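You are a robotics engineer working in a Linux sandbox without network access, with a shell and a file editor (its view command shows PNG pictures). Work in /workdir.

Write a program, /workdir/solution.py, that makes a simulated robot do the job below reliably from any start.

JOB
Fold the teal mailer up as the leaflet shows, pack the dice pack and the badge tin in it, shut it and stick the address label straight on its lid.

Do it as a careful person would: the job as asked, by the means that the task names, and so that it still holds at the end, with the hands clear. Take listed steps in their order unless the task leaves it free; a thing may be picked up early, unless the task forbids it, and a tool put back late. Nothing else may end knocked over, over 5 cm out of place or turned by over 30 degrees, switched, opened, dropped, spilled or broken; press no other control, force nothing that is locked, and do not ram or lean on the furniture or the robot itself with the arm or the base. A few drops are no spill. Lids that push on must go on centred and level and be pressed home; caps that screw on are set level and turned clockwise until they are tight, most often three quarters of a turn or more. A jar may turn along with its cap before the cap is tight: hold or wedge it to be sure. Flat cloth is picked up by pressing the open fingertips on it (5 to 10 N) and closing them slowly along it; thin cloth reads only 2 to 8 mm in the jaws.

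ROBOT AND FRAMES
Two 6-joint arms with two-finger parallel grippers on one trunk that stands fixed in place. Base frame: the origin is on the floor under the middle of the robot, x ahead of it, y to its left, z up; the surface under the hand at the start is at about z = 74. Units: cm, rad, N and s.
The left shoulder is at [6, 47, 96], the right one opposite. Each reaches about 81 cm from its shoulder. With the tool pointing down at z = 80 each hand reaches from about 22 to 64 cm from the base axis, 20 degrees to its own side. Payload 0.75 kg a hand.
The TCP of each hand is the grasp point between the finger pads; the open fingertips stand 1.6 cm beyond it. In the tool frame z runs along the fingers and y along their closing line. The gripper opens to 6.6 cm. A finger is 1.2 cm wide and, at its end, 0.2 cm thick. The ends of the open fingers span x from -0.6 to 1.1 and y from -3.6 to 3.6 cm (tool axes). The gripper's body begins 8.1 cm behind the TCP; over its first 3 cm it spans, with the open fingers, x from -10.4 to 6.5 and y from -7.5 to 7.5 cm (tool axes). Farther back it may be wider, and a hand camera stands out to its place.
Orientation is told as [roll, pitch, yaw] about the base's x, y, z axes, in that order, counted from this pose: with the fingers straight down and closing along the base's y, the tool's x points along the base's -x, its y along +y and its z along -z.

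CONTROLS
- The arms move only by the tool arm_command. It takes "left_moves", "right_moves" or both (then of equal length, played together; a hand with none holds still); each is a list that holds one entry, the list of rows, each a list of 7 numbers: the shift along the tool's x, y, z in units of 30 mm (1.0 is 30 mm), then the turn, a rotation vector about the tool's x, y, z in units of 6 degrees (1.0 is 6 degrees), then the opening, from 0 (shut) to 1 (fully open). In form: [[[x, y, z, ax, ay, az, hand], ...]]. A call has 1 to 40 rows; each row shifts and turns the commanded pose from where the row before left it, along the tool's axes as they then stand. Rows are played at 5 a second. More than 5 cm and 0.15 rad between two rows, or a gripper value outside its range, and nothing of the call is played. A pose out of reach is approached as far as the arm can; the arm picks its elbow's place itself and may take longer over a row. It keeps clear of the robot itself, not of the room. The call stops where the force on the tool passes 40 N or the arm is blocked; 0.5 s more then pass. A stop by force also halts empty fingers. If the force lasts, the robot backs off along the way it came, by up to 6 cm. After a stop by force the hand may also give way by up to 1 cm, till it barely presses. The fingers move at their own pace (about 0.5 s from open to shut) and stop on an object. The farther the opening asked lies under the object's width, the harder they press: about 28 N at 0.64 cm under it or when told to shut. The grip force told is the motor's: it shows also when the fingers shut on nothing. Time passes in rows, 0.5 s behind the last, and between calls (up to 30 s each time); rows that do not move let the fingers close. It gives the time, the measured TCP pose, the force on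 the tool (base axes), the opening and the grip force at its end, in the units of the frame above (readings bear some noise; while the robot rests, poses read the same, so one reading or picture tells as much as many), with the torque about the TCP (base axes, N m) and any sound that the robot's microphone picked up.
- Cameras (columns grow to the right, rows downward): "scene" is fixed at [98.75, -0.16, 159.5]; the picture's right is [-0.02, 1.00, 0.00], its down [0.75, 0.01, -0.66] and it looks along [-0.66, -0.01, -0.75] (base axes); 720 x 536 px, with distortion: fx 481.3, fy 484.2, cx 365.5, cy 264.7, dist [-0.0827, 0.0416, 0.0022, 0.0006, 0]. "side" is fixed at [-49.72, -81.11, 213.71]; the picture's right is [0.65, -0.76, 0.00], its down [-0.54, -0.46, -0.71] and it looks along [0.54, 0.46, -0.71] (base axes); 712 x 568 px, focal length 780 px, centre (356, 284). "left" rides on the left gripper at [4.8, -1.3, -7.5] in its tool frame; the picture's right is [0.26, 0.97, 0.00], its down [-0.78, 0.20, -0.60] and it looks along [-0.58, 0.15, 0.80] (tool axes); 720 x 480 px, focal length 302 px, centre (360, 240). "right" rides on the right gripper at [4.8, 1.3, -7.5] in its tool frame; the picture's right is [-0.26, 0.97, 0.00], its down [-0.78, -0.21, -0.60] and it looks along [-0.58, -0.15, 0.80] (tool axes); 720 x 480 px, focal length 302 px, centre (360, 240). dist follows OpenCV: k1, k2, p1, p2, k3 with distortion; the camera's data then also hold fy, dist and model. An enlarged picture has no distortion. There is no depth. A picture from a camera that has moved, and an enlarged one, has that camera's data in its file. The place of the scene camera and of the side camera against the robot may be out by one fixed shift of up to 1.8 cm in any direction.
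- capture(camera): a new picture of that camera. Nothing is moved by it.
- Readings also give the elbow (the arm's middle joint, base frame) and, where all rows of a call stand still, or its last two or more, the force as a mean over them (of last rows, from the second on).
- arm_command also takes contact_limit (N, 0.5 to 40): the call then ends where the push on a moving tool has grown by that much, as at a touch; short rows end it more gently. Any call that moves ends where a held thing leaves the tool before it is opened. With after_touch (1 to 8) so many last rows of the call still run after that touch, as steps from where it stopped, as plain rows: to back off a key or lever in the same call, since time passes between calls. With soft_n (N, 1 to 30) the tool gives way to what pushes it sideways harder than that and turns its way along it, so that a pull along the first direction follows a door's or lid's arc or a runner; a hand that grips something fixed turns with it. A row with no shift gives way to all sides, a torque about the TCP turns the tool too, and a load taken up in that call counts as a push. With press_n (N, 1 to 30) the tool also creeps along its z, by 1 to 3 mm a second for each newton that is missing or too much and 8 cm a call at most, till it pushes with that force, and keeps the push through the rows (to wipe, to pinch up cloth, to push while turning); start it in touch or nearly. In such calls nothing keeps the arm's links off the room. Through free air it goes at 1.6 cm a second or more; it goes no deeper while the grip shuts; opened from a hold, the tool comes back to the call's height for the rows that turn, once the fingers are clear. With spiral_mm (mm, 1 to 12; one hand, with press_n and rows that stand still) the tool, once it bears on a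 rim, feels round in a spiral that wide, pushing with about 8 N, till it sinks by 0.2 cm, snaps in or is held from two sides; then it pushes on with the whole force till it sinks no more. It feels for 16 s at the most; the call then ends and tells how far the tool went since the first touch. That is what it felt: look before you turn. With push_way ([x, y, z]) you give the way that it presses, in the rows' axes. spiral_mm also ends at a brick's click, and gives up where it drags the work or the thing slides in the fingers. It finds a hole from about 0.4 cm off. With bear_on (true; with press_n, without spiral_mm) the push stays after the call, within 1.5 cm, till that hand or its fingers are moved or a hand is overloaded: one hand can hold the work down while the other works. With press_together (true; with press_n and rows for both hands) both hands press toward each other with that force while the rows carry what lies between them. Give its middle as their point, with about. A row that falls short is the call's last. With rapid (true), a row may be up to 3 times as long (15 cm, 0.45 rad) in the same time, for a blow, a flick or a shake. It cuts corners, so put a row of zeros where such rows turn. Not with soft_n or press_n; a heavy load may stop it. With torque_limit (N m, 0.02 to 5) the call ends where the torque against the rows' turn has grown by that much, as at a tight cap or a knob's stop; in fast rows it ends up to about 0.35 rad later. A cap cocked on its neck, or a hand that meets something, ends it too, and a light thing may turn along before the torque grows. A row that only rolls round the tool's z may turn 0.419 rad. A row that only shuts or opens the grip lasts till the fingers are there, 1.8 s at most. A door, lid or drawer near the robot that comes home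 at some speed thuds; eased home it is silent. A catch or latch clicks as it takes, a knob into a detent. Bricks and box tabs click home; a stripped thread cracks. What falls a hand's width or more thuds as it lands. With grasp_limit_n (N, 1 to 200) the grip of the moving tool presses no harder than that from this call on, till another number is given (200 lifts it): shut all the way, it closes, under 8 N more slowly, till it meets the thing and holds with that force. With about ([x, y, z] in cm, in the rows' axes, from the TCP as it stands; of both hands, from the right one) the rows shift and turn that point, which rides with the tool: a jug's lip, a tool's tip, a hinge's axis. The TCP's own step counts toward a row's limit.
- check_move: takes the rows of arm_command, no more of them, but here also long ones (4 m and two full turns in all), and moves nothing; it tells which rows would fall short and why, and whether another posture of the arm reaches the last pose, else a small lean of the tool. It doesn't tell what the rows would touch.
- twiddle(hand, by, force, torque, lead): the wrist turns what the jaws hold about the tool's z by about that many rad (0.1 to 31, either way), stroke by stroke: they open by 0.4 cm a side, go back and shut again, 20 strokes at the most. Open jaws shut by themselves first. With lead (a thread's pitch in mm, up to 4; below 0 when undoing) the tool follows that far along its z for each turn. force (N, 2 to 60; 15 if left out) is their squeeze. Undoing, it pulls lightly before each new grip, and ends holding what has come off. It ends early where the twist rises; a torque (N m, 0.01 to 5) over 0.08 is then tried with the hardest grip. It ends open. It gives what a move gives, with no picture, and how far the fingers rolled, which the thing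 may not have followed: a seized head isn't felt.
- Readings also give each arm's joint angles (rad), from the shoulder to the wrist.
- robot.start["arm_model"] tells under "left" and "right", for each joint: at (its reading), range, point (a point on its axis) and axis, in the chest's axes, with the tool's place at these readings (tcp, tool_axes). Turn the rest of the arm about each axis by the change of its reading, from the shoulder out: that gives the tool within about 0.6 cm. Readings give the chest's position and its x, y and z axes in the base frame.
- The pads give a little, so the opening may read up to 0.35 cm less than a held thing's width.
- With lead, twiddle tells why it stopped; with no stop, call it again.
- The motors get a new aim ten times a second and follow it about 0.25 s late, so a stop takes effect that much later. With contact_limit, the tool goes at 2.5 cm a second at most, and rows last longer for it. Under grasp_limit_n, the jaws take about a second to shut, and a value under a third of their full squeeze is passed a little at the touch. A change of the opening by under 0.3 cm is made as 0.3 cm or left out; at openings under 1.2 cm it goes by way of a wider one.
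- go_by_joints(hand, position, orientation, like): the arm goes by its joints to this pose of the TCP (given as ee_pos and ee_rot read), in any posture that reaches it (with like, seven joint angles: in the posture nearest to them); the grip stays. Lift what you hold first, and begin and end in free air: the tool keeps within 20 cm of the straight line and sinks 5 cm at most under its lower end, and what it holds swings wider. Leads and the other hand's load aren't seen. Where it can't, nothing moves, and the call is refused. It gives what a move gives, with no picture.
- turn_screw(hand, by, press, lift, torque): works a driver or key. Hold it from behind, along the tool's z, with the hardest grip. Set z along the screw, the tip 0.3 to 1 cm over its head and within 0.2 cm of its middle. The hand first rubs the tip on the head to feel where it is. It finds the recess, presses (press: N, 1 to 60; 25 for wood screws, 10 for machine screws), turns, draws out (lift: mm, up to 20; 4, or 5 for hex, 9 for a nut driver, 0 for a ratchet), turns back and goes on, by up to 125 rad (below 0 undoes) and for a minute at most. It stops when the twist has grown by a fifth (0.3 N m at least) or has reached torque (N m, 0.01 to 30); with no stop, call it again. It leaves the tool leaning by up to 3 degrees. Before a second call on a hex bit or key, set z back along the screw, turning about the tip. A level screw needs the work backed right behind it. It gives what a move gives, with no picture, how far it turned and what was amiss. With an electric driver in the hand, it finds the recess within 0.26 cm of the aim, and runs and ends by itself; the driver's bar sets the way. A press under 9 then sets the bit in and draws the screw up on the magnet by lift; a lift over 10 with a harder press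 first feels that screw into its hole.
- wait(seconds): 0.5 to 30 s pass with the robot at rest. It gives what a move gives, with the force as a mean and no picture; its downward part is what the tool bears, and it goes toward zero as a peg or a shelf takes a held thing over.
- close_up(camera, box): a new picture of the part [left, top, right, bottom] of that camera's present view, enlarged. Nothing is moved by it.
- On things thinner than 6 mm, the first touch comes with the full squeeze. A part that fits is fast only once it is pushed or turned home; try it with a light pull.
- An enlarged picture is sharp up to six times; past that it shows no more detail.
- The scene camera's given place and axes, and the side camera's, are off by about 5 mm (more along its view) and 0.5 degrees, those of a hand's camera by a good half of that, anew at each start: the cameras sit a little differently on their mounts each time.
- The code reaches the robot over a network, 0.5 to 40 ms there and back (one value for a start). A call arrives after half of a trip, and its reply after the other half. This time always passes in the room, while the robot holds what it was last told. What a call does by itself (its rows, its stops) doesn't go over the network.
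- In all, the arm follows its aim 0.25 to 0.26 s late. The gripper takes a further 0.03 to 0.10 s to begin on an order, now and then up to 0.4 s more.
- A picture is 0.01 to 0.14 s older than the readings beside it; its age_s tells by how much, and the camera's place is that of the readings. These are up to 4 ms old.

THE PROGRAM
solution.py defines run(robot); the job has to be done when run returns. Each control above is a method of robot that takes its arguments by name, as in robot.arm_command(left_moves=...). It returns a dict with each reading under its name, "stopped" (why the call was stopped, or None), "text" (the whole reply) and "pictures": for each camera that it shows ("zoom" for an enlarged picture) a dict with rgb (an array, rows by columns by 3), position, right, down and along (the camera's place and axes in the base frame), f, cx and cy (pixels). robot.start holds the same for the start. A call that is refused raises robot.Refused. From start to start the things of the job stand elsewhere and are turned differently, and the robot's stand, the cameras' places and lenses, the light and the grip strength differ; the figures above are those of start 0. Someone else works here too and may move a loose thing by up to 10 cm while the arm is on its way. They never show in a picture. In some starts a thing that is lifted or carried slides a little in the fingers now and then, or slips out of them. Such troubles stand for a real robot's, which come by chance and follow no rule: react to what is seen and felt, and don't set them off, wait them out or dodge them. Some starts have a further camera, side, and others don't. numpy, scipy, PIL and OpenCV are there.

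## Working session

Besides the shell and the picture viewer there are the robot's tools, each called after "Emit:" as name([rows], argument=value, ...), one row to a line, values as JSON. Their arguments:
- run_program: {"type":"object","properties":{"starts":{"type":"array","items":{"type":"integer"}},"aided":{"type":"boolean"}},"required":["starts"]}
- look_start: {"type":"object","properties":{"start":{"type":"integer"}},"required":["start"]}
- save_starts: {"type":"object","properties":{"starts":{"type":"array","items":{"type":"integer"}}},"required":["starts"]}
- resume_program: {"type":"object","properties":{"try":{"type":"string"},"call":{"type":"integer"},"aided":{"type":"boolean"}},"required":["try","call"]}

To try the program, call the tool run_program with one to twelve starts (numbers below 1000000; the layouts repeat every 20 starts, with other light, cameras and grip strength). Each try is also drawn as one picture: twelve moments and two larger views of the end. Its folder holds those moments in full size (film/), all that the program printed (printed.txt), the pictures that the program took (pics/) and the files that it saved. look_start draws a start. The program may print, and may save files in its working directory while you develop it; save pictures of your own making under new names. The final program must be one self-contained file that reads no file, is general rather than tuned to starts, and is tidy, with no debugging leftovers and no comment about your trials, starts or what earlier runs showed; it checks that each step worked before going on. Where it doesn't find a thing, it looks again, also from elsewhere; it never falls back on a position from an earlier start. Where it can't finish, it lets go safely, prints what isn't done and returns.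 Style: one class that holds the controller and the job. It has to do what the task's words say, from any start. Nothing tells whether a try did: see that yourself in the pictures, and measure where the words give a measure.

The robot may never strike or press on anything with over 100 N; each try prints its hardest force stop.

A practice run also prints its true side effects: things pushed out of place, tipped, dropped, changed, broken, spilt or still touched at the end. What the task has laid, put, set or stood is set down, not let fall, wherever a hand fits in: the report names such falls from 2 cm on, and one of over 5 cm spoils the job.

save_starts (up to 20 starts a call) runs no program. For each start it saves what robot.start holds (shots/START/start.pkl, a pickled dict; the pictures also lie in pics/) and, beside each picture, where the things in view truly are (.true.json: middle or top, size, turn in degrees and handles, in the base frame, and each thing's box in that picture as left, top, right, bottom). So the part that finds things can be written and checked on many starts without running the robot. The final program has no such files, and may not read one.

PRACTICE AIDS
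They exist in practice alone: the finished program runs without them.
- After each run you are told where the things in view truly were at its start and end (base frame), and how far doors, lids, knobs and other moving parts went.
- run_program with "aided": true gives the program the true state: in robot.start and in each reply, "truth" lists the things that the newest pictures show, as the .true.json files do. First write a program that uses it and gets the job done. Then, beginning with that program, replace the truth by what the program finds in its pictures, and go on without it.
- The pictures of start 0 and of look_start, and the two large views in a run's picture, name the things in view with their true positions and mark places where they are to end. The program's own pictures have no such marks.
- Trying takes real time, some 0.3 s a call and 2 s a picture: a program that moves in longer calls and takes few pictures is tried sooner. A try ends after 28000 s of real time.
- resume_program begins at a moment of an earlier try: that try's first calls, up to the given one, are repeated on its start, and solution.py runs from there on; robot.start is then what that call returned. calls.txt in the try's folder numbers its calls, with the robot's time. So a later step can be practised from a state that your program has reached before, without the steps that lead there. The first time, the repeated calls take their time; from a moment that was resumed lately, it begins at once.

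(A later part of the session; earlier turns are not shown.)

```bash
cd /workdir && sed -n 255,290p runs/160_start259/calls.txt | tr '\n' ';'; echo; ls runs/160_start259/pics | tr '\n' ' ' | cut -c1-2600; echo; sed -n 160,200p runs/160_start267/calls.txt | tr '\n' ';'; echo; ls runs/160_start267/pics | tr '\n' ' '| cut -c1-1400; echo; sed -n 1440,1508p solution.py; sed -n 1640,1716p solution.py
```

```text
255 705.4 s arm_command;256 711.4 s arm_command;257 715.0 s arm_command;258 715.0 s capture;259 717.6 s arm_command;260 718.5 s arm_command;261 718.6 s capture;262 720.9 s arm_command;263 720.9 s capture;264 723.1 s arm_command;265 724.8 s arm_command;266 725.5 s go_by_joints;267 730.0 s arm_command;268 730.7 s go_by_joints;269 734.1 s arm_command;270 735.7 s go_by_joints;271 737.1 s go_by_joints;272 745.7 s arm_command;273 747.9 s arm_command;274 747.9 s capture;275 750.1 s arm_command;276 756.2 s arm_command;277 756.3 s capture;278 756.4 s capture;279 760.3 s arm_command;280 760.3 s capture;281 763.0 s arm_command;282 764.0 s arm_command;283 764.0 s capture;284 766.3 s arm_command;285 766.3 s capture;286 768.6 s arm_command;287 769.7 s arm_command;288 775.5 s arm_command;289 779.2 s arm_command;290 781.4 s arm_command;
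000_left.json 000_left.png 000_right.json 000_right.png 000_scene.json 000_scene.png 000_side.json 000_side.png 003_left.json 003_left.png 004_right.json 004_right.png 007_left.json 007_left.png 008_right.json 008_right.png 010_left.json 010_left.png 011_right.json 011_right.png 014_left.json 014_left.png 015_right.json 015_right.png 017_left.json 017_left.png 018_right.json 018_right.png 021_left.json 021_left.png 022_right.json 022_right.png 025_left.json 025_left.png 026_right.json 026_right.png 028_left.json 028_left.png 031_left.json 031_left.png 033_left.json 033_left.png 036_left.json 036_left.png 045_left.json 045_left.png 046_right.json 046_right.png 048_left.json 048_left.png 049_right.json 049_right.png 052_left.json 052_left.png 053_right.json 053_right.png 056_left.json 056_left.png 057_right.json 057_right.png 061_left.json 061_left.png 062_right.json 062_right.png 065_left.json 065_left.png 066_right.json 066_right.png 097_left.json 097_left.png 098_right.json 098_right.png 105_left.json 105_left.png 106_right.json 106_right.png 121_left.json 121_left.png 122_right.json 122_right.png 129_left.json 129_left.png 130_right.json 130_right.png 148_left.json 148_left.png 149_right.json 149_right.png 166_left.json 166_left.png 167_right.json 167_right.png 171_left.json 171_left.png 172_right.json 172_right.png 184_left.json 184_left.png 185_right.json 185_right.png 200_left.json 200_left.png 201_right.json 201_right.png 208_left.json 208_left.png 209_right.json 209_right.png 217_left.json 217_left.png 218_right.json 218_right.png 230_left.json 230_left.png 231_right.json 231_right.png 238_left.json 238_left.png 239_right.json 239_right.png 250_left.json 250_left.png 251_right.json 251_right.png 259_left.json 259_left.png 260_right.json 260_right.png 271_left.json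 271_left.png 272_right.json 272_right.png 274_left.json 274_left.png 275_right.json 275_right.png 283_left.json 283_left.png 284_right.json 284_right.png 295_left.json 295_left.png 296_right.json 296_right.png 301_left.json 301_left.png 304_left.json 304_left.png 306_left.json 306_left.png 317_left.json 317_left.png 321_left.json 321_left.png 322_right.json 322_right.png 324_left.json 324_left.png 327_left.json 327_left.png 329_left.json 329_left.png 337_left.json 337_left.png 341_left.json 341_left.png 342_right.json 342_right.png 344_left.json 344_left.png 347_left.json 347_left.png 349_left.json 349_left.png 358_left.json 358_left.png 362_left.json 362_left.png 363_right.json 363_right.png 374_left.json 374_left.png 375_right.json 375_right.png 387_left.json 387_left.png 388_right.jso

160 418.9 s arm_command;161 424.5 s arm_command;162 428.0 s wait;163 430.6 s arm_command;164 435.3 s arm_command;165 435.3 s capture;166 435.4 s capture;167 441.4 s arm_command;168 443.7 s arm_command;169 445.9 s arm_command;170 447.8 s arm_command;171 449.7 s arm_command;172 450.9 s arm_command;173 454.0 s arm_command;174 454.8 s arm_command;175 456.9 s arm_command;176 459.3 s arm_command;177 460.1 s go_by_joints;178 463.4 s arm_command;179 464.2 s go_by_joints;180 467.5 s arm_command;181 468.5 s go_by_joints;182 470.5 s go_by_joints;183 470.5 s capture;184 470.6 s capture;185 475.0 s arm_command;186 475.1 s capture;187 475.1 s capture;188 483.2 s arm_command;189 486.9 s arm_command;190 487.9 s arm_command;191 490.2 s arm_command;192 492.4 s arm_command;193 493.5 s arm_command;194 496.6 s arm_command;195 497.4 s arm_command;196 499.6 s arm_command;197 500.8 s arm_command;198 504.5 s arm_command;199 505.4 s arm_command;200 507.6 s arm_command;
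000_left.json 000_left.png 000_right.json 000_right.png 000_scene.json 000_scene.png 000_side.json 000_side.png 003_left.json 003_left.png 004_right.json 004_right.png 007_left.json 007_left.png 008_right.json 008_right.png 010_left.json 010_left.png 011_right.json 011_right.png 014_left.json 014_left.png 015_right.json 015_right.png 017_left.json 017_left.png 018_right.json 018_right.png 021_left.json 021_left.png 022_right.json 022_right.png 025_left.json 025_left.png 026_right.json 026_right.png 028_left.json 028_left.png 031_left.json 031_left.png 033_left.json 033_left.png 036_left.json 036_left.png 050_left.json 050_left.png 051_right.json 051_right.png 064_left.json 064_left.png 065_right.json 065_right.png 067_left.json 067_left.png 068_right.json 068_right.png 071_left.json 071_left.png 072_right.json 072_right.png 074_left.json 074_left.png 075_right.json 075_right.png 080_left.json 080_left.png 081_right.json 081_right.png 084_left.json 084_left.png 085_right.json 085_right.png 114_left.json 114_left.png 115_right.json 115_right.png 122_left.json 122_left.png 123_right.json 123_right.png 138_left.json 138_left.png 139_right.json 139_right.png 146_left.json 146_left.png 147_right.json 147_right.png 165_left.json 165_left.png 166_right.json 166_right.png 181_left.json 181_left.png 182_right.json 182_right.png 187_left.json 187_left.png 188_right.json 188_right.png 199_

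                room = self.room(LEFT, [(at + shift, R) for shift in (UP * .75, UP * 5, UP * 5 - R[:, 2] * 7)])
                choices.append((room - awkward - .02 * abs(aside) - .01 * abs(back - 14) + .05 * about[0, 0], R))
        return at + UP * .75, max(choices, key=lambda choice: choice[0])[1]

    def pick(self, name):
        """Takes a thing off the table, once it has been seen in its place from right above and between the open fingers."""
        def unmoved():
            return np.linalg.norm(seen[:2] - place[:2]) < 1.2 and (name == TIN or abs(np.sin(seen[2] - place[2])) < .15)

        place = self.seek(LEFT, name)
        for _ in range(5):
            at, R = self.grasp_for(name, place)
            self.swing({LEFT: key(at - R[:, 2] * 7 + UP * 4, R, 1)})
            self.go(LEFT, key(at - R[:, 2] * 7))
            met, seen = self.find_thing(self.look(LEFT), name, 0)
            if met > .6 and unmoved():
                place, at = seen, self.in_box(seen)[0] + UP * .75
                self.go(LEFT, key(at - R[:, 2] * 2.5), key(at, rows=4), key(rows=2))
                met, seen = self.find_thing(self.look(LEFT), name, 0)
                if met > .4 and unmoved():
                    break
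            self.go(LEFT, key(at + UP * 11))
            place = seen if met > .6 else self.seek(LEFT, name)
        else:
            raise RuntimeError(f'the {name} does not lie still')
        self.go(LEFT, key(jaw=0, rows=4), key(rows=2))
        if self.width(LEFT) > 1.3:
            self.go(LEFT, key(at + UP * 4.5, rows=3))
        if self.width(LEFT) < 1.3:
            raise RuntimeError(f'the {name} was missed')

    def put(self, at, back_off):
        """Sets the held thing down and lets go."""
        self.go(LEFT, key(at + UP * 2), key(at, rows=4), key(rows=2))
        held = self.width(LEFT)
        self.go(LEFT, key(jaw=min(1, (held + 1.1) / SPAN), rows=3), key(rows=3), key(at + back_off))
        if held < 1.3:
            raise RuntimeError('it slipped out of the fingers')

    def clutter(self, spot):
        """How far the colours around a spot differ, which is little where the table is bare."""
        view = self.look_over(LEFT, spot, 18)
        pixels = project(vec(*spot, TABLE) + DISC, view['eye'], view['axes'])[0]
        colours = cv2.GaussianBlur(view['image'], (0, 0), 1.5) + 10
        return np.ptp(np.percentile(sample(colours[..., 2] / colours.sum(2), pixels), (1, 99)))

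    def make_room(self):
        """Moves a thing aside that lies where the left side wall is to be worked."""
        def in_the_way(name):
            return 27 < self.places[name][0] < 61 and self.places[name][1] < 31

        def move_aside(name):
            spot = min(SPARE_SPOTS, key=lambda spot: max(self.clutter(spot), .03))
            self.pick(name)
            at = self.in_box((*spot, 0))[0] + UP * .8
            turns = [rz(angle) @ self.goal(LEFT)[1] for angle in sorted(range(-180, 180, 30), key=abs)]
            R = max(turns, key=lambda R: min(.3, self.room(LEFT, [(at, R), (at + UP * 10, R)])))
            self.swing({LEFT: key(at + UP * 4.5, R)})
            self.put(at, UP * 10)
            self.places[name] = vec(*spot, 0)
            self.seek(LEFT, name)
            self.stand_by(LEFT)

        for name in (DICE, TIN):
            self.seek(LEFT, name)
        self.stand_by(LEFT)
        for name in (DICE, TIN):
            self.insist(lambda: move_aside(name), lambda: not in_the_way(name))

            self.bring(side, FOR_REST)
        self.insist(lambda: self.crease_side(side), lambda: self.folds[top] + self.folds[inner] > 25,
                    {top: (0, 70), outer: (30, 70)})

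    def lock_side(self, side):
        outer, top, inner = (f'{HANDS[side]} {name}' for name in ('outer wall', 'wall top', 'inner wall'))
        self.clicked = False
        self.insist(lambda: self.roll_side(side), lambda: self.clicked and self.folds[outer] > 82,
                    {outer: (38, 94), top: (30, 94), inner: (2, 110)})
        self.locked |= {name for name in NAMES if name.startswith(HANDS[side]) and 'wing' not in name}
        self.folds.update(dict.fromkeys(self.locked, 90))
        self.unpinch(-side)

    def pack_things(self):
        for name, x in ((TIN, 3.3), (DICE, -3.3)):
            self.insist(lambda: self.pack(name, x), lambda: self.is_packed(name), tries=6)

    def fold_wings(self):
        self.outlook = HIGH_OUTLOOK
        for side in HANDS:
            name = HANDS[side] + ' wing'
            self.insist(lambda: self.fold_wing(side), lambda: self.folds[name] > 87, {name: (0, 110), 'lid': (-10, 18)})

    def shut(self):
        def next_step():
            if self.folds['lid'] > 22:
                return self.press_lid() if self.folds['lid'] > 66 else self.reopen()
            if not self.lies_at(FOR_REST, 2.2):
                return self.put_back()
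            return self.crease_tuck() if self.folds['tuck'] < 25 else self.shut_lid(next(levers))

        levers = cycle((3.9, 3.4, 4.4))
        self.insist(next_step, lambda: self.folds['lid'] > 76 and self.mismatch < .2, {'lid': (-10, 94), 'tuck': (-46, 90)}, tries=14)

    def stick_label(self):
        self.insist(self.lay_label, lambda: self.labelled, tries=3)
        self.rub_label()
        self.survey()
        middle, Q = self.see_label(LABEL, 0)
        if np.linalg.norm(middle - LABEL_SPOT) > 1.5 or abs(Q[1, 0]) > .1:
            raise RuntimeError('the label sits askew')

    def stages(self):
        return [('finding the mailer', self.find_mailer),
                ('making room', self.make_room),
                ('laying the mailer square', self.square_up),
                ('folding the back wall', self.fold_back),
                ('folding the front wall', self.fold_front),
                ('folding the left ears', lambda: self.fold_ears_in(LEFT)),
                ('raising the left wall', lambda: self.fold_side(LEFT)),
                ('locking the left wall', lambda: self.lock_side(LEFT)),
                ('folding the right ears', lambda: self.fold_ears_in(RIGHT)),
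                ('raising the right wall', lambda: self.fold_side(RIGHT)),
                ('locking the right wall', lambda: self.lock_side(RIGHT)),
                ('packing', self.pack_things),
                ('folding the wings', self.fold_wings),
                ('shutting the lid', self.shut),
                ('sticking the label on', self.stick_label)]

    def run(self):
        stages = self.stages()
        for i, (_, stage) in enumerate(stages):
            try:
                stage()
            except RuntimeError as trouble:
                print(f"Not done: {', '.join(name for name, _ in stages[i:])} ({trouble}).")
                break
        else:
            print('The mailer is folded, packed, shut and labelled.')
        try:
            self.withdraw()
        except RuntimeError as trouble:
            print(f'The hands are not parked ({trouble}).')


def run(robot):
    MailerPacker(robot).run()
```

```bash
cd /workdir && dev/m 160_start259 3 440 304_ 306_ 317_ 324_ 327_ 329_ && cp v/a.png v/b.png; ls runs/160_start267/pics | grep png | sed -n 48,70p | tr '\n' ' '; dev/m 160_start267 3 440 187_ 188_ 199_ 20 21 ; python3 -c "
import cv2,numpy as np
a=cv2.imread('/workdir/v/b.png');b=cv2.imread('/workdir/v/a.png');cv2.imwrite('/workdir/v/a.png',np.vstack([a,b]))"; grep -n "def roll_side" -A48 solution.py; grep -n "def crease_side" -A30 solution.py
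```

```text
182_right.png 187_left.png 188_right.png 199_left.png 200_right.png 218_left.png 219_right.png 222_left.png 223_right.png 238_left.png 239_right.png 245_left.png 246_right.png 254_left.png 255_right.png 266_left.png 267_right.png 274_left.png 275_right.png 286_left.png 287_right.png 296_left.png 297_right.png 1212:    def roll_side(self, side):
1213-        """One finger curls the inner wall down inside; a low squeeze and a push send its tabs into the slots."""
1214-        bent = self.folds[HANDS[side] + ' wall top'] + self.folds[HANDS[side] + ' inner wall']
1215-        curl = CURL_AGAIN if bent > 70 else CURL
1216-        keys = [key(beside(side, x, z), lean(side, by, back), jaw, 3, inward(side, *push)) for x, z, by, back, jaw, *push in curl]
1217-        self.steady(side)
1218-        self.swing({side: key(keys[0]['at'] + UP * 4, keys[0]['R'], 1, finger=-lower(keys[0]['R']))})
1219-        self.go(side, *keys, key(rows=2))
1220-        for z in (1.3, 1, .9):
1221-            if self.width(side) > 1.2:
1222-                self.go(side, key(beside(side, 8.6, z), lean(side, 0, 26), .4, 3, 0, finger=0), key(rows=2),
1223-                        key(beside(side, 9, z), jaw=0, rows=5), key(rows=5))
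1224-        closed = .5 < self.width(side) < 1.2
1225-        if closed:
1226-            self.go(side, key(beside(side, 9, 1.2), push=-8 * UP, rows=6), key(beside(side, 9, 1), push=-14 * UP, rows=6))
1227-            for _ in range(7):
1228-                if not self.clicked:
1229-                    self.go(side, key(push=self.push[side] - 2 * UP * (self.strain(side) < 29), rows=2), key(rows=6))
1230-        self.go(side, key(self.tip(side), push=0, rows=3), key(jaw=.4, rows=3), key((side * 9, -4, 8.5)))
1231-        if closed:
1232-            self.go(side, key(beside(side, 8.8, 8.5), lean(side, 0, 22, 72), 0), key(beside(side, 8.8, 6.9), rows=3),
1233-                    key(beside(side, 8.8, 6.35), rows=3), key(beside(side, 8.8, 6.2), push=-19 * UP, rows=12))
1234-            self.wait(5)
1235-            self.folds.update({f'{HANDS[side]} {name}': 90 for name in ('outer wall', 'wall top', 'inner wall')})
1236-        self.leave(side, key((side * 9, -3, 10)))
1237-
1238-    def pinch_tuck(self, side):
1239-        """One hand takes the raised lid by its tuck flap."""
1240-        at, R = tuck_grip(side, self.folds['lid'], self.folds['tuck'])
1241-        before = at - R[:, 2] * 6
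1242-        self.swing({side: key(before + [side * 16, -7, 0], R, .8)})
1243-        self.go(side, key(before + [side * 8, -2.4, .5]))
1244-        self.pinch(side, at, R, .8, 6)
1245-
1246-    def straighten_lid(self):
1247-        """Pushes a lid back that leans forward, where its wing would be in the way of the rising side wall."""
1248-        at = on_panel({'back': 90, 'lid': -8}, 'tuck', 6, 23.3, .8)[0]
1249-        self.swing({RIGHT: key(at + [6, -8, 0], tilt(RIGHT, 55, 18, 15), 0)})
1250-        self.go(RIGHT, key(at + [0, -6, 0]), key(at, push=vec(0, 1.5, 0), rows=12), key(rows=8))
1251-        self.leave(RIGHT, key(at + [0, -4, 0], rows=4), key(at + [6, -8, 0]))
1252-        self.folds['lid'] = 0
1253-
1254-    def reopen(self):
1255-        """Takes a tuck flap that has missed its way in by its side edge and raises the lid again."""
1256-        def tuck(lid):
1257-            return flap_grip({**self.folds, 'lid': lid}, 'tuck', -6, 24.3, 0)
1258-
1259-        at, R = tuck(self.folds['lid'])
1260-        self.press_strip()
1201:    def crease_side(self, side):
1202-        """Clamps the inner wall right above the wall's top strip and bends the strip's outer crease."""
1203-        self.steady(side)
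1204-        self.take_side(side, 72)
1205-        self.go(side, key(on_side(side, 78, 6.15), lean(side, 5, 22), .3, 3, 0),
1206-                key(on_side(side, 80, 6.15), jaw=0, rows=4, finger=0), key(rows=3),
1207-                *[key(on_side(side, angle, 6.15), lean(side, by, 23), rows=4) for angle, by in ((68, -10), (58, -25), (50, -40))])
1208-        self.wait(2)
1209-        self.leave(side, key(R=lean(side, -12, 23)), key(jaw=.4, rows=3), key((side * 12.3, -3, 13), lean(side, 0, 22)))
1210-        self.folds.update({HANDS[side] + ' outer wall': 50, HANDS[side] + ' wall top': 42})
1211-
1212-    def roll_side(self, side):
1213-        """One finger curls the inner wall down inside; a low squeeze and a push send its tabs into the slots."""
1214-        bent = self.folds[HANDS[side] + ' wall top'] + self.folds[HANDS[side] + ' inner wall']
1215-        curl = CURL_AGAIN if bent > 70 else CURL
1216-        keys = [key(beside(side, x, z), lean(side, by, back), jaw, 3, inward(side, *push)) for x, z, by, back, jaw, *push in curl]
1217-        self.steady(side)
1218-        self.swing({side: key(keys[0]['at'] + UP * 4, keys[0]['R'], 1, finger=-lower(keys[0]['R']))})
1219-        self.go(side, *keys, key(rows=2))
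1220-        for z in (1.3, 1, .9):
1221-            if self.width(side) > 1.2:
1222-                self.go(side, key(beside(side, 8.6, z), lean(side, 0, 26), .4, 3, 0, finger=0), key(rows=2),
1223-                        key(beside(side, 9, z), jaw=0, rows=5), key(rows=5))
1224-        closed = .5 < self.width(side) < 1.2
1225-        if closed:
1226-            self.go(side, key(beside(side, 9, 1.2), push=-8 * UP, rows=6), key(beside(side, 9, 1), push=-14 * UP, rows=6))
1227-            for _ in range(7):
1228-                if not self.clicked:
1229-                    self.go(side, key(push=self.push[side] - 2 * UP * (self.strain(side) < 29), rows=2), key(rows=6))
1230-        self.go(side, key(self.tip(side), push=0, rows=3), key(jaw=.4, rows=3), key((side * 9, -4, 8.5)))
1231-        if closed:
```

View /workdir/v/a.png

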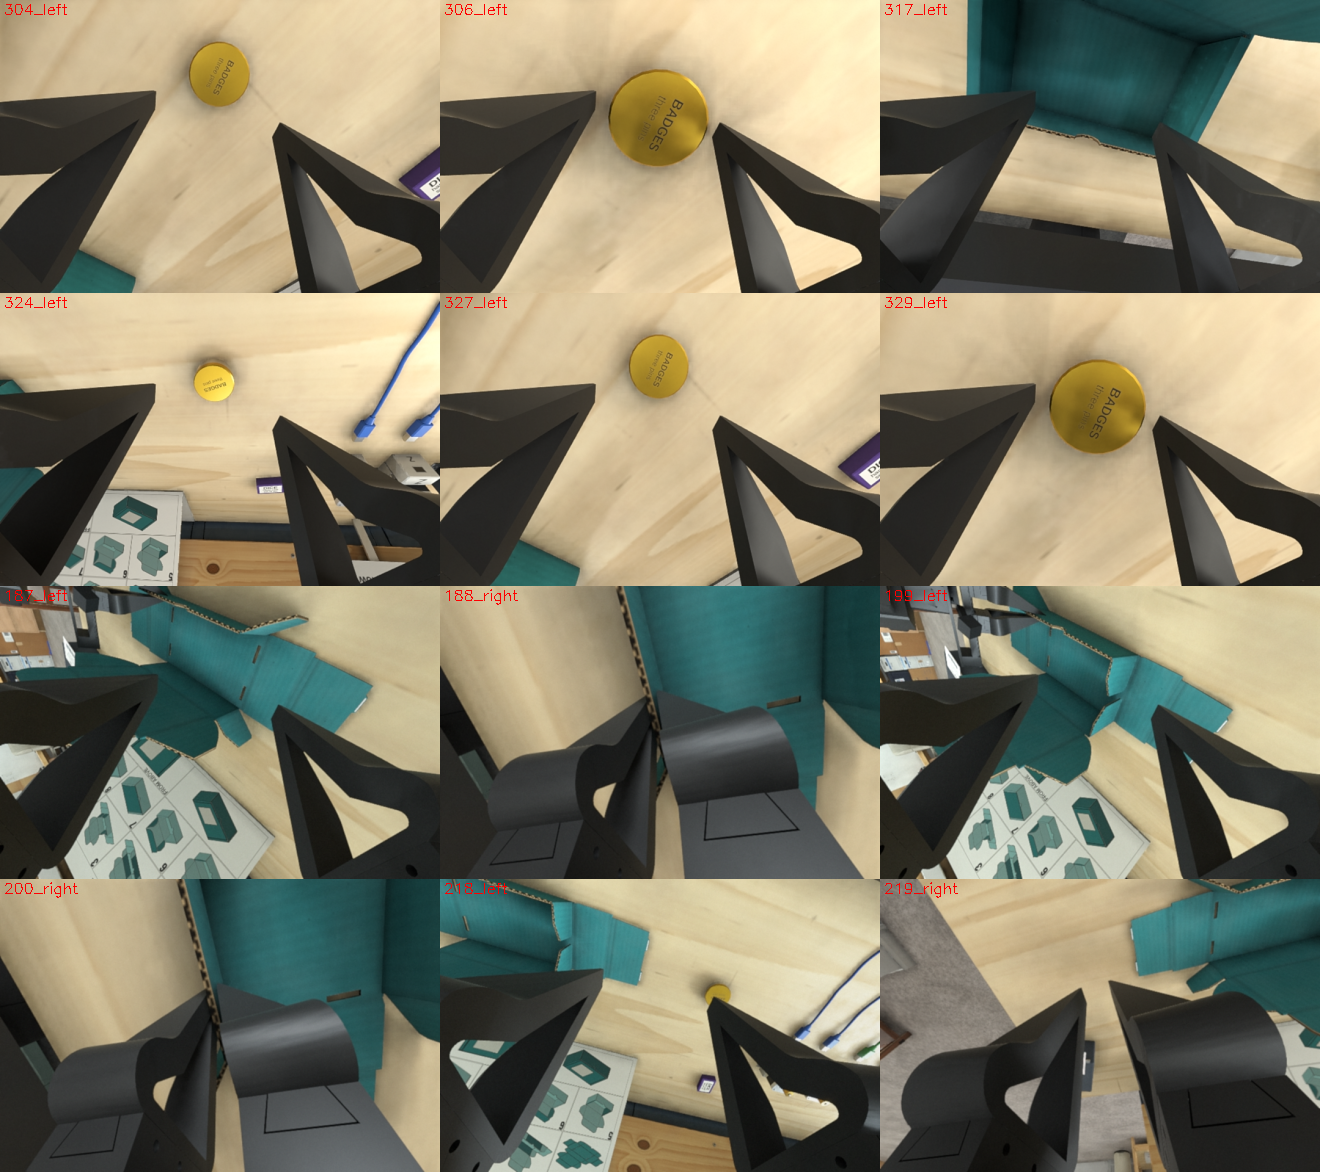

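```bash
cd /workdir && grep -n "def take_side" -A32 solution.py; grep -n "def steady" -A14 solution.py; grep -n "def fold_side" -A14 solution.py; grep -n "def scoop\|def touch\|def feel" -A26 solution.py; ls runs/160_start267/film; sed -n 186,203p runs/160_start267/calls.txt | tr '\n' ';'
```

```text
1161:    def take_side(self, side, last):
1162-        """Runs the open fingers along a side wall's faces and raises it to an angle."""
1163-        angle = self.folds[HANDS[side] + ' outer wall']
1164-        if angle < 25:
1165-            R = lean(side, 50)
1166-            self.swing({side: key(beside(side, 24.5, 7), R, .9, finger=lower(R))})
1167-            keys = [key(beside(side, 23.5, 1.5)), key(beside(side, 21, 1), rows=3),
1168-                    key(beside(side, 19.5, 1.3), push=inward(side, .3, .3), rows=2),
1169-                    key(beside(side, 17.3, 2.2), jaw=.7, push=inward(side, .6, .8), rows=3)]
1170-        else:
1171-            R = lean(side, min(50, 88 - angle))
1172-            self.swing({side: key(on_side(side, angle, 15), R, .9)})
1173-            keys = [key(on_side(side, angle, 7), rows=5), key(on_side(side, angle, 6.3), jaw=.4, finger=lower(lean(side, 50)))]
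1174-        for to, by, back, jaw in ((33, 50, 0, .4), (55, 32, 0, .3), (72, 15, 15, .3), (89, -3, 25, .3)):
1175-            if angle < to <= last:
1176-                push = inward(side, np.cos(np.radians(by)), np.sin(np.radians(by)))
1177-                keys.append(key(on_side(side, to, 6.2), lean(side, by, back), jaw, 3, push))
1178-        self.go(side, *keys)
1179-
1180-    def pry_side(self, side, heel):
1181-        """Prises a flat side wall up, once its edge is off the table: by heeling the mailer, or lifted and eased down."""
1182-        self.steady(side)
1183-        upright = self.goal(-side)[1]
1184-        self.go(-side, key(R=ry(-heel) @ upright, rows=2))
1185-        if not heel:
1186-            self.pry(side, 9.33, 0, 12.24, 2.5, (4, 8, 11, 9, 7, 5, 4, 3))
1187-        self.pry(side, 9.33, 0, 12.24, 3, np.linspace(5.3, 48, 9))
1188-        self.go(-side, key(R=upright, rows=2))
1189-        self.stand_by(side)
1190-
1191-    def raise_side(self, side):
1192-        self.steady(side)
1193-        if side == RIGHT and (self.folds['lid'] > 3 or self.folds['right outer wall'] > 25):
1110:    def steady(self, side):
1111-        """The other hand holds the mailer for work on one side: by the front wall, or by the finished left wall."""
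1112-        if side == LEFT and not self.holds(RIGHT):
1113-            self.swing({RIGHT: key((9, -5.4, 12), lean(RIGHT, 18, 0, 90), .55)})
1114-            self.pinch(RIGHT, vec(6, -5.4, 3.6), lean(RIGHT, 18, 0, 90), .55, 10)
1115-        if side == RIGHT and not self.holds(LEFT):
1116-            self.swing({LEFT: key((-9, -5, 12), lean(LEFT, 0, 30), .45)})
1117-            self.pinch(LEFT, vec(-9, -1, 3.8), lean(LEFT, 0, 30), .45, 10)
1118-
1119-    def carry(self, side, place):
1120-        """The hand that holds the mailer for work on one side slides it square to a place."""
1121-        self.steady(side)
1122-        at, R = self.goal(-side)
1123-        self.go(-side, key(push=-UP), *[key(shift + Q @ at, Q @ R) for shift, Q in self.way_to(place, 1.2)],
1124-                key(push=-10 * UP, rows=2))
1634:    def fold_side(self, side):
1635-        outer, top, inner = (f'{HANDS[side]} {name}' for name in ('outer wall', 'wall top', 'inner wall'))
1636-        heels = cycle((3 * (side == RIGHT), 0))
1637-        self.insist(lambda: self.pry_side(side, next(heels)), lambda: self.folds[outer] > 7, {outer: (0, 40)}, tries=6)
1638-        self.insist(lambda: self.raise_side(side), lambda: self.folds[outer] > 35, {outer: (0, 80)})
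1639-        if side == RIGHT:
1640-            self.bring(side, FOR_REST)
1641-        self.insist(lambda: self.crease_side(side), lambda: self.folds[top] + self.folds[inner] > 25,
1642-                    {top: (0, 70), outer: (30, 70)})
1643-
1644-    def lock_side(self, side):
1645-        outer, top, inner = (f'{HANDS[side]} {name}' for name in ('outer wall', 'wall top', 'inner wall'))
1646-        self.clicked = False
1647-        self.insist(lambda: self.roll_side(side), lambda: self.clicked and self.folds[outer] > 82,
1648-                    {outer: (38, 94), top: (30, 94), inner: (2, 110)})
990:    def scoop(self, edge, at, R):
991-        """The left hand slides a finger under a raised flap and pinches it."""
992-        way = unit(R[:, 2] * [1, 1, 0])
993-        under = vec(*edge, 0) + way * 1.5
994-        self.swing({LEFT: key(under - way * 3.5 + UP * 6, R, .4, finger=lower(R))})
995-        self.go(LEFT, key(under - way * 3.3 + UP), key(under - way * 3 + UP * .6, rows=2), key(under + UP * .6, rows=5),
996-                key(under + UP), key(at - UP * .2, rows=3), key(at, jaw=0, rows=5), key(rows=3, finger=0))
997-        if self.width(LEFT) > .08:
998-            return True
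999-        self.leave(LEFT, key(jaw=.4), key(at - R[:, 2] * 6))
1000-        return False
1001-
1002-    def raise_back(self):
1003-        """Takes the lid by its left wing and pulls the back wall up and over by it, sparing the lid's crease."""
1004-        def wing(back, fold=None):
1005-            fold = np.interp(back, [0, 60], [40, 8]) if fold is None else fold
1006-            return flap_grip({'back': back, 'lid': max(-7, -back / 3), 'left wing': fold}, 'left wing', -11.4, 18, -18)
1007-
1008-        first = self.folds['back'] * (self.folds['back'] > 28)
1009-        if not first:
1010-            self.pin(4, 16, lean(RIGHT, 35), 18)
1011-            self.pry(LEFT, 8.22, 17.6, 4.92, 5.5, np.linspace(10.5, 42, 4))
1012-            pinched = self.scoop((-13.1, 18.5), *wing(0))
1013-            self.unpin()
1014-            if not pinched:
1015-                return self.stand_by(RIGHT)
1016-        self.pin(4, -3.6, tilt(RIGHT, 42, -10, -100), 16)
00_0s.png
01_56s.png
02_80s.png
03_137s.png
04_212s.png
05_268s.png
06_371s.png
07_475s.png
08_661s.png
09_923s.png
10_1035s.png
11_1166s.png
186 475.1 s capture;187 475.1 s capture;188 483.2 s arm_command;189 486.9 s arm_command;190 487.9 s arm_command;191 490.2 s arm_command;192 492.4 s arm_command;193 493.5 s arm_command;194 496.6 s arm_command;195 497.4 s arm_command;196 499.6 s arm_command;197 500.8 s arm_command;198 504.5 s arm_command;199 505.4 s arm_command;200 507.6 s arm_command;201 507.6 s capture;202 507.6 s capture;203 510.8 s arm_command;
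```

```bash
cd /workdir && cat dev/mk; ls dev; grep -n "    def go" -A75 solution.py | sed -n 1,150p
```

```text
#!/usr/bin/env python3
# mk final | mk [first last [run]]  (run: resume from that run's mark of stage first)
import sys,glob,pickle,base64
src=''.join(open(f).read() for f in sorted(glob.glob('/workdir/src/*.py')))
import os
a=sys.argv[1:]; peek=[int(x) if x.isdigit() else x for x in os.environ.get('PEEK','').split(',') if x]
if a!=['final']:
    first,last=(int(a[0]),int(a[1])) if a else (0,99); st=''
    if len(a)>2:
        d=glob.glob(f'/workdir/runs/{a[2]}*')[0]; m=pickle.load(open(d+'/rec.pkl','rb'))['marks'][a[3] if len(a)>3 else first]; st=base64.b64encode(pickle.dumps(m)).decode(); print(d.split('/')[-1],'call',m['n'])
    src+=open('/workdir/dev/hook.py').read()+f'\nSTATE={st!r}\nFIRST,LAST,VERBOSE={first},{last},0\nPEEK={peek!r}\n'
if os.environ.get('X') and a!=['final']: src+=open('/workdir/dev/'+os.environ['X']+'.py').read()
open('/workdir/solution.py','w').write(src); compile(src,'solution.py','exec')
b.py
dr.py
dry.py
e1.py
e10.py
e11.py
e12.py
e13.py
e14.py
e15.py
e16.py
e17.py
e18.py
e19.py
e2.py
e20.py
e21.py
e22.py
e3.py
e4.py
e5.py
e6.py
e7.py
e8.py
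e9.py
geom.py
hook.py
inside.py
kin.py
l
lib0.py
lib1.py
lib2.py
light.py
m
mk
mkx
model.py
oe.py
off.py
ov.py
rd
reach.py
reg.py
rep.py
replay.py
s
sb.py
sh
st.py
sub.py
t1.py
t2.py
t3.py
t4.py
t5.py
t6.py
t7.py
t8.py
t9.py
things.py
vt.py
x1.py
x10.py
x11.py
x12.py
x1try.py
x2.py
x219.py
x226.py
x3.py
x9.py
xdrop.py
xsee.py
xshort.py
xstand.py
zz.py
453:    def goal(self, side):
454-        """Where the leading fingertip was sent, and the tool's axes there."""
455-        tcp, R = self.tool(side, self.aim[side])
456-        return tcp + R @ fingertip(self.jaw[side], self.finger[side]), R
457-
458-    def solve(self, side, tcp, R, near=None):
459-        """Joint angles for a pose in the mailer's frame; at the end of a joint's range the tool turns a little."""
460-        origin, B = box_frame(self.box)
461-        tip, R = origin + B @ (tcp + R @ TIP) - self.cal[side][6:9], B @ R
462-        offsets = self.cal[side][:6]
463-        q = arm_joints(side, tip - R @ TIP, R)
464-        if near is not None:
465-            q -= 2 * np.pi * np.round((q - offsets - near) / (2 * np.pi))
466-
467-        def residuals(q):
468-            at, Q = arm_chain(side, q)[:2]
469-            return np.r_[(at + Q @ TIP - tip) * 2, turn_vector(R.T @ Q)]
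470-
471-        low, high = Q_LOW + offsets, Q_HIGH + offsets
472-        if (q < low).any() or (q > high).any():
473-            q = least_squares(residuals, np.clip(q, low + .01, high - .01), bounds=(low, high), max_nfev=30).x
474-            if np.linalg.norm(residuals(q)) > .3:
475-                raise RuntimeError(f'the {HANDS[side]} hand cannot reach {np.round(tcp, 1)}')
476-        return q - offsets
477-
478-    def trace(self, side, keys, pace):
479-        """Straight steps through the waypoints: joints, opening, push and the finger that pushes."""
480-        tcp, R = self.tool(side, self.aim[side])
481-        q, jaw, push, finger, steps = self.aim[side], self.jaw[side], self.push[side], self.finger[side], []
482-        for waypoint in keys:
483-            finger = waypoint.get('finger', finger)
484-            at = tcp + R @ fingertip(jaw, finger)
485-            shift = waypoint.get('at', at) - at
486-            spin = turn_vector(R.T @ waypoint.get('R', R))
487-            opens, grows = waypoint.get('jaw', jaw) - jaw, waypoint.get('push', push) - push
488-            count = int(np.ceil(max(np.linalg.norm(shift) / pace, np.linalg.norm(spin) / .1,
489-                                    np.linalg.norm(grows * [1, 1, .4]) / 2.5, waypoint['rows'])))
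490-            for _ in range(count):
491-                at, R, jaw, push = at + shift / count, R @ turn(spin / count), jaw + opens / count, push + grows / count
492-                tcp = at - R @ fingertip(jaw, finger)
493-                q = self.solve(side, tcp, R, q)
494-                steps.append((q, jaw, push.round(6), finger))
495-        return steps
496-
497-    def lead(self, side, steps):
498-        """The poses to command, so that sag, friction and the push leave the soft joints on their steps."""
499-        poses = []
500-        for q, jaw, push, finger in steps:
501-            self.sense[side] = np.clip(self.sense[side] + (q - self.aim[side]) / .002, -1, 1)
502-            self.aim[side], self.jaw[side], self.push[side], self.finger[side] = q, jaw, push, finger
503-            tcp, R, axes, places = arm_chain(side, q + self.cal[side][:6])
504-            load = np.cross(axes, tcp + R @ fingertip(jaw, finger) - places) @ box_frame(self.box)[1] @ push / 100
505-            weight = gravity_torque(side, q)
506-            friction = (FRICTION + LOAD_FRICTION * np.abs(weight)) * self.sense[side]
507-            poses.append((*arm_chain(side, q - SAG * weight + friction + load / STIFFNESS)[:2], jaw))
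508-        return poses
509-
510-    def jump(self, side, tcp, R, like):
511-        """Commands a pose outright, so that the commanded pose is known again."""
512-        self.call('go_by_joints', hand=HANDS[side], position=tcp.tolist(), like=np.insert(like, 2, 0).tolist(),
513-                  orientation=Rotation.from_matrix(R @ DOWN).as_euler('xyz').tolist())
514-        self.sent[side] = tcp, R
515-
516-    def send(self, poses):
517-        """Commands equally many poses of one hand or both; returns those that a harmless stop left over.
518-
519-        A way whose very end is out of reach is ended at the last pose that was reached.
520-        """
521-        rows, aims = {side: [] for side in poses}, []
522-        for i, ends in enumerate(zip(*poses.values())):
523-            legs = {side: (*self.sent[side], *end) for side, end in zip(poses, ends)}
524-            count = int(np.ceil(max(max(np.linalg.norm(to - at) / 4.8, np.linalg.norm(turn_vector(R.T @ Q)) / .14, 1)
525-                                    for at, R, to, Q, _ in legs.values())))
526-            aims += [i] * count
527-            for side, (at, R, to, Q, jaw) in legs.items():
528-                spin = turn_vector(R.T @ Q) / count
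--
561:    def go(self, side, *keys, pace=2.5):
562-        self.move({side: keys}, pace)
563-
564-    def swing(self, goals):
565-        """Takes the hands through free air, joint by joint, to one waypoint each."""
566-        steps = {}
567-        for side, goal in goals.items():
568-            jaw, finger = goal.get('jaw', self.jaw[side]), goal.get('finger', 0)
569-            q = self.solve(side, goal['at'] - goal['R'] @ fingertip(jaw, finger), goal['R'])
570-            count = int(np.abs(q - self.aim[side]).max() / .07) + 1
571-            steps[side] = [(q, jaw, np.zeros(3), finger) for q in np.linspace(self.aim[side], q, count + 1)[1:]]
572-        self.play(steps)
573-
574-    def squared(self):
575-        """Turns directions meant for a mailer that lies square to the robot into the mailer's frame."""
576-        return turn([0, 0, SQUARE - self.box[2]])
577-
578-    def in_box(self, place):
579-        """Middle and axes, in the mailer's frame, of a place (x, y, turn) on the table."""
580-        origin, B = box_frame(self.box)
581-        at, R = box_frame(place)
582-        return B.T @ (at - origin), B.T @ R
583-
584-    def holds(self, side):
585-        return self.push[side].any()
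586-
587-    def stand_by(self, *sides):
588-        """Brings the hands to the place from which they look at the mailer."""
589-        Q = self.squared()
590-        (x, y, z), by = self.outlook
591-        self.swing({side: key(Q @ vec(side * x, y, z), Q @ lean(side, by, 3), 1) for side in sides})
592-
593-    def leave(self, side, *keys):
594-        """Takes a hand's push off and leads it away through the waypoints."""
595-        self.go(side, key(push=0, rows=2), *keys)
596-        self.stand_by(side)
597-
598-    def park(self):
599-        for side in HANDS:
600-            tcp = vec(32, -26 * side, 101)
601-            self.jump(side, tcp, DOWN, arm_joints(side, tcp, DOWN))
602-            self.take_over(side)
603-            self.sent[side] = tcp, DOWN
604-
605-    def withdraw(self):
606-        """Sets down what is carried, opens the hands, draws them back and parks them; one that holds the work goes last."""
607-        for side in sorted(HANDS, key=lambda side: self.holds(side) and self.strain(side) < 35):
608-            carrying = side == LEFT and self.jaw[side] < .05 and self.width(side) > 1.3
609-            self.take_over(side)
610-            with suppress(RuntimeError):
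611-                self.jump(side, self.sent[side][0] + UP * .7, self.sent[side][1], self.joints(side))
612-            if carrying:
613-                self.call('arm_command', left_moves=[[[0] * 7] * 40], press_n=8, push_way=(-self.sent[side][1][2]).tolist())
614-                self.take_over(side)
615-            at, R = self.sent[side]
616-            jaw = min(1, self.jaw[side] + .2)
617-            clear = np.clip(TABLE + 26 - (at - R[:, 2] * 6)[2], 0, 12)
618-            rows = [[0, 0, 0, 0, 0, 0, jaw]] * 4 + [[0, 0, -.4, 0, 0, 0, jaw]] * 5
619-            rows += [[*map(float, R[2] * clear / 15), 0, 0, 0, jaw]] * 5
620-            self.call('arm_command', **{HANDS[side] + '_moves': [rows]})
621-        self.park()
622-
623-    # Seeing
624-
625-    def lens(self, side, cal):
626-        """Place and axes of a hand's camera in its tool frame."""
627-        axes = np.array([[-.256 * side, .9667, 0], [-.775, -.205 * side, -.597], [-.577, -.153 * side, .802]]).T
628-        return vec(4.81, 1.28 * side, -7.53) + cal[9:12], turn(cal[12:15]) @ Rotation.from_matrix(axes).as_matrix()
629-
630-    def camera(self, side, q, cal):
631-        tcp, R = self.true_pose(side, q, cal)
632-        eye, axes = self.lens(side, cal)
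633-        return tcp + R @ eye, R @ axes
```

```bash
cd /workdir && grep -n "    def pry(" -A24 solution.py; cat dev/hook.py | head -70; grep -n "def play" -A22 solution.py
```

```text
970:    def pry(self, side, hinge, y, length, force, angles):
971-        """Pushes a fingertip against a flat flap's cut edge and carries the edge through the angles by friction."""
972-        R, way = lean(side, 18), inward(side, 1, 0)
973-        edge = vec(side * (hinge + length), y, 0)
974-        self.swing({side: key(edge - way * 1.5 + UP * 7, R, .7, finger=lower(R))})
975-        for _ in range(4):
976-            near = edge + UP * .06
977-            self.go(side, key(near - way + UP * .7, push=0), key(near - way * .6, push=-2 * UP, rows=3),
978-                    key(near - way * .1, push=way * force - 2 * UP, rows=2))
979-            short = (edge - self.tip(side)) @ way
980-            if -.6 < short < .45 and self.tip(side)[2] < .17:
981-                break
982-            edge = edge + UP * (.09 if short > .45 else -.13)
983-        self.go(side, key(edge - way * .1, push=way * force - 8 * UP, rows=3))
984-        arc = [key(edge + way * length - (length + .1) * (way * np.cos(a) - UP * np.sin(a)),
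985-                   push=force * (way * np.cos(a) - UP * np.sin(a))) for a in np.radians(angles)]
986-        height = length * np.sin(np.radians(angles[-1]))
987-        self.go(side, key(push=way * force - UP, rows=2), *arc, key(), key(edge - way * .5 + UP * height, push=0),
988-                key(edge - way * 1.5 + UP * 5), pace=5)
989-
990-    def scoop(self, edge, at, R):
991-        """The left hand slides a finger under a raised flap and pinches it."""
992-        way = unit(R[:, 2] * [1, 1, 0])
993-        under = vec(*edge, 0) + way * 1.5
994-        self.swing({LEFT: key(under - way * 3.5 + UP * 6, R, .4, finger=lower(R))})


# ---- development wrapper (never in the final build)
import base64, copy, pickle, time, traceback, inspect
LOG = open('log.txt', 'w')
def log(*a):
    LOG.write(' '.join(str(np.round(x, 1).tolist()) if isinstance(x, (np.ndarray, float, list)) else str(x) for x in a).replace(',', '').replace('-0.0', '0') + '\n'); LOG.flush()
print = lambda *a: log('PRINT', *[str(x)[:90] for x in a])
def short(n): return ''.join(w[0] for w in {'front': 'front wall', 'back': 'back wall', 'tuck': 'tuck flap'}.get(n, n.replace(' wing', ' lid wing')).split())
AB = {short(n): n for n in NAMES[1:]}
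KEEP = ('balance', 'labelled', 'outlook', 'locked', 'box', 'folds', 'places', 'clicked', 'cal', 'sense', 'finger', 'sent', 'aim', 'push', 'jaw', 'gauge', 'T', 'TF', 'shown')
class Dev(MailerPacker):
    n = 0; gauge = None; fmax = 0
    def __init__(s, robot):
        s.T = {}; s.TF = {}; s.shown = {}; s.rec = []; s.marks = {}; s.pics = 0; s.t0 = time.process_time()
        super().__init__(robot)
        if STATE:
            s.__dict__.update(pickle.loads(base64.b64decode(STATE))); s.sightings = [1, 2]
    def state(s): return copy.deepcopy({k: getattr(s, k) for k in KEEP} | {'n': s.n})
    def where(s): return '<'.join([f.function for f in inspect.stack(0) if f.function not in ('call', 'play', 'move', 'go', '<lambda>', 'insist', 'send', '<module>', 'where', 'wrapped', 'run')][:3])
    def call(s, name, **a):
        r = super().call(name, **a); s.n += 1
        for t in r.get('truth', []):
            s.T[t['name']] = t
            if 'now' in t: s.TF[AB.get(''.join(w[0] for w in t['name'][12:].split()), t['name'])] = t['now']
        if 'click' in r['text']: log(s.n, 'CLICK', s.where())
        elif 'heard' in r['text']: log(s.n, [l for l in r['text'].split('\n') if 'heard' in l], s.where())
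        if 'out of reach' in r['text']: log(s.n, 'REACH', s.where(), r['text'][:900])
        if r['stopped']: log(s.n, 'STOP', r['stopped'][11:75], s.where())
        s.rec.append(dict(n=s.n, name=name, where=s.where(), t=s.reading['clock'], w=[s.width(k) for k in HANDS], F=[s.reading[h + '_ft_force'] for h in HANDS.values()], tip=[s.tip(k) for k in HANDS], goal=[s.goal(k)[0] for k in HANDS]))
        return r
    def play(s, steps):
        names = {f.function for f in inspect.stack(0)}
        if not PEEK or PEEK[0] not in names or names & {'swing', 'leave', 'press_strip', 'pin', 'steady'}: return super().play(steps)
        n = PEEK[1]
        for i in range(0, max(map(len, steps.values())), n):
            part = {k: p[i:i + n] for k, p in steps.items() if p[i:i + n]}; old = dict(s.TF); super().play(part); m = s.n
            for cam in PEEK[2:]: s.call('capture', camera=cam)
            log(m, *[x for k in part for x in ('LR'[k > 0], s.tip(k), s.tip(k) - s.goal(k)[0], '%.2f' % s.width(k), vec(*s.reading[HANDS[k] + '_ft_force']).round().astype(int))], *['%s=%.0f' % (short(k), v) for k, v in s.TF.items() if abs(v - old.get(k, 0)) > 1.5], s.label_truth())
    def label_truth(s, always=0):
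        t, b = s.T.get(LABEL), s.true_box()
        if not always and 'label' not in PEEK[0] or t is None: return ''
        o, B = box_frame(b); return vec(*(B.T @ (t['centre'] - o) - LABEL_SPOT), (t['yaw'] - np.degrees(b[2]) + 90) % 180 - 90)
    def true_box(s):
        m = s.T.get('teal mailer')
        return None if m is None else vec(*m['centre'][:2], np.radians(m['yaw']))
    def look(s, side):
        v = super().look(side)
        s.rec[-1].update(locked=set(s.locked), side=side, q=v['q'], cal=copy.deepcopy(s.cal), box=s.box.copy(), folds=dict(s.folds), TF=dict(s.TF), T=copy.deepcopy({k: t for k, t in s.T.items() if 'now' not in t}), gauge=s.gauge)
        return v
    def fit_arms(s, sightings):
        g = super().fit_arms(sightings); b = s.true_box()
        if b is not None: s.gauge = s.box - b
        log(s.n, 'cal agree %.2f' % g, 'edges', [int(v['edges'][4].sum()) for v in sightings[-1][1]], 'box', s.box * [1, 1, 57.3], 'gauge', None if b is None else s.gauge * [1, 1, 57.3])
        if VERBOSE:
            for k in HANDS: log('   ', np.degrees(s.cal[k][:6]), s.cal[k][6:12] * 10, np.degrees(s.cal[k][12:]))
        return g
    def fit_card(s, views, *a):
        r = super().fit_card(views, *a); s.quality = (int(r[2].sum()), int(100 * r[2].sum() / max(1, len(r[2]))), int(100 * s.outline_error(views, r[0], r[1]))); return r
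    def survey(s, scan=None):
        try: super().survey(scan)
        finally:
            s.marks['s%d' % s.n] = s.state()
            s.rec[-1].update(scan=scan, after=(s.box.copy(), dict(s.folds))); b = s.true_box()
            out = []
            for k, v in s.folds.items():
                t = s.TF.get(k, np.nan if b is None else 0); old = s.shown.get(k, (0, 0))
                if k in (scan or {}) or abs(v - old[0]) > 5 or abs(t - old[1]) > 5: out.append('%s %.0f/%.0f' % (short(k), v, t)); s.shown[k] = (v, t)
            log(s.n, s.rec[-3]['where'].split('<')[-1][:12] if len(s.rec) > 2 else '', s.box * [1, 1, 57.3] if b is None or s.gauge is None else (s.box - b - s.gauge) * [1, 1, 57.3], *s.quality, '|', *out)
    def find_thing(s, view, name, floor):
549:    def play(self, steps):
550-        """Plays the steps of one hand or both; raises where the arms did not follow."""
551-        count = max(map(len, steps.values()))
552-        poses = {side: self.lead(side, path + path[-1:] * (count - len(path))) for side, path in steps.items()}
553-        for _ in range(count + 2):
554-            poses = poses and self.send(poses)
555-        if any(np.abs(self.joints(side) - self.aim[side]).max() > .8 for side in steps):
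556-            raise RuntimeError('an arm took another posture')
557-
558-    def move(self, keys, pace=2.5):
559-        self.play({side: self.trace(side, waypoints, pace) for side, waypoints in keys.items()})
560-
561-    def go(self, side, *keys, pace=2.5):
562-        self.move({side: keys}, pace)
563-
564-    def swing(self, goals):
565-        """Takes the hands through free air, joint by joint, to one waypoint each."""
566-        steps = {}
567-        for side, goal in goals.items():
568-            jaw, finger = goal.get('jaw', self.jaw[side]), goal.get('finger', 0)
569-            q = self.solve(side, goal['at'] - goal['R'] @ fingertip(jaw, finger), goal['R'])
570-            count = int(np.abs(q - self.aim[side]).max() / .07) + 1
571-            steps[side] = [(q, jaw, np.zeros(3), finger) for q in np.linspace(self.aim[side], q, count + 1)[1:]]
```

```bash
cd /workdir && sed -n 70,120p dev/hook.py | cut -c1-220; dev/mk 0 6 && wc -l solution.py
```

```text
    def find_thing(s, view, name, floor):
        met, p = super().find_thing(view, name, floor); t = s.T.get(name); s.rec[-1].update(thing=name, floor=floor)
        e = '' if p is None else p * [1, 1, 57.3] if t is None or s.gauge is None else vec(*(p[:2] - t['centre'][:2] - s.gauge[:2]), 0 if name == TIN else (np.degrees(p[2]) - t['yaw'] + 90) % 180 - 90)
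        log(s.n, ' ', name.split()[-1], 'met %.2f' % met, e); return met, p
    def see_label(s, *a):
        m, Q = super().see_label(*a); log(s.n, 'label off', (m - LABEL_SPOT)[:2], float(np.degrees(Q[1, 0])), 'true', s.label_truth(1)); return m, Q
    def sight_tuck(s):
        b, f = s.box.copy(), dict(s.folds); super().sight_tuck()
        log(s.n, 'sight', (s.box - b) * [1, 1, 57.3], s.quality, 'lid %.0f>%.0f/%.0f tuck %.0f>%.0f/%.0f' % tuple(x for k in ('lid', 'tuck') for x in (f[k], s.folds[k], s.TF.get(k, np.nan))))
    def curl_tuck(s, lever):
        ok = super().curl_tuck(lever); log(s.n, 'curled', lever, ok, s.TF.get('lid'), s.TF.get('tuck')); return ok
    def clutter(s, spot):
        c = super().clutter(spot); log(s.n, 'clutter', spot, '%.3f' % c); return c
    def stages(s):
        def wrap(i, name, f):
            def wrapped():
                s.marks[i] = s.state(); log(f'== {i} {name} @{s.n} t={s.reading["clock"]:.0f} cpu={time.process_time() - s.t0:.0f}')
                f()
            return name, wrapped
        return [wrap(i, *st) for i, st in enumerate(super().stages())][FIRST:LAST + 1]
    def withdraw(s):
        s.marks.setdefault('w%d' % s.n, s.state()); s.marks.setdefault(LAST + 1, s.state()); super().withdraw()
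def run(robot):
    d = Dev(robot)
    try: d.run()
    except Exception: log('EXC', traceback.format_exc()[-700:])
    finally:
        log('END', d.n, 't', d.reading['clock']); pickle.dump(dict(rec=d.rec, marks=d.marks), open('rec.pkl', 'wb'))
1817 solution.py
```

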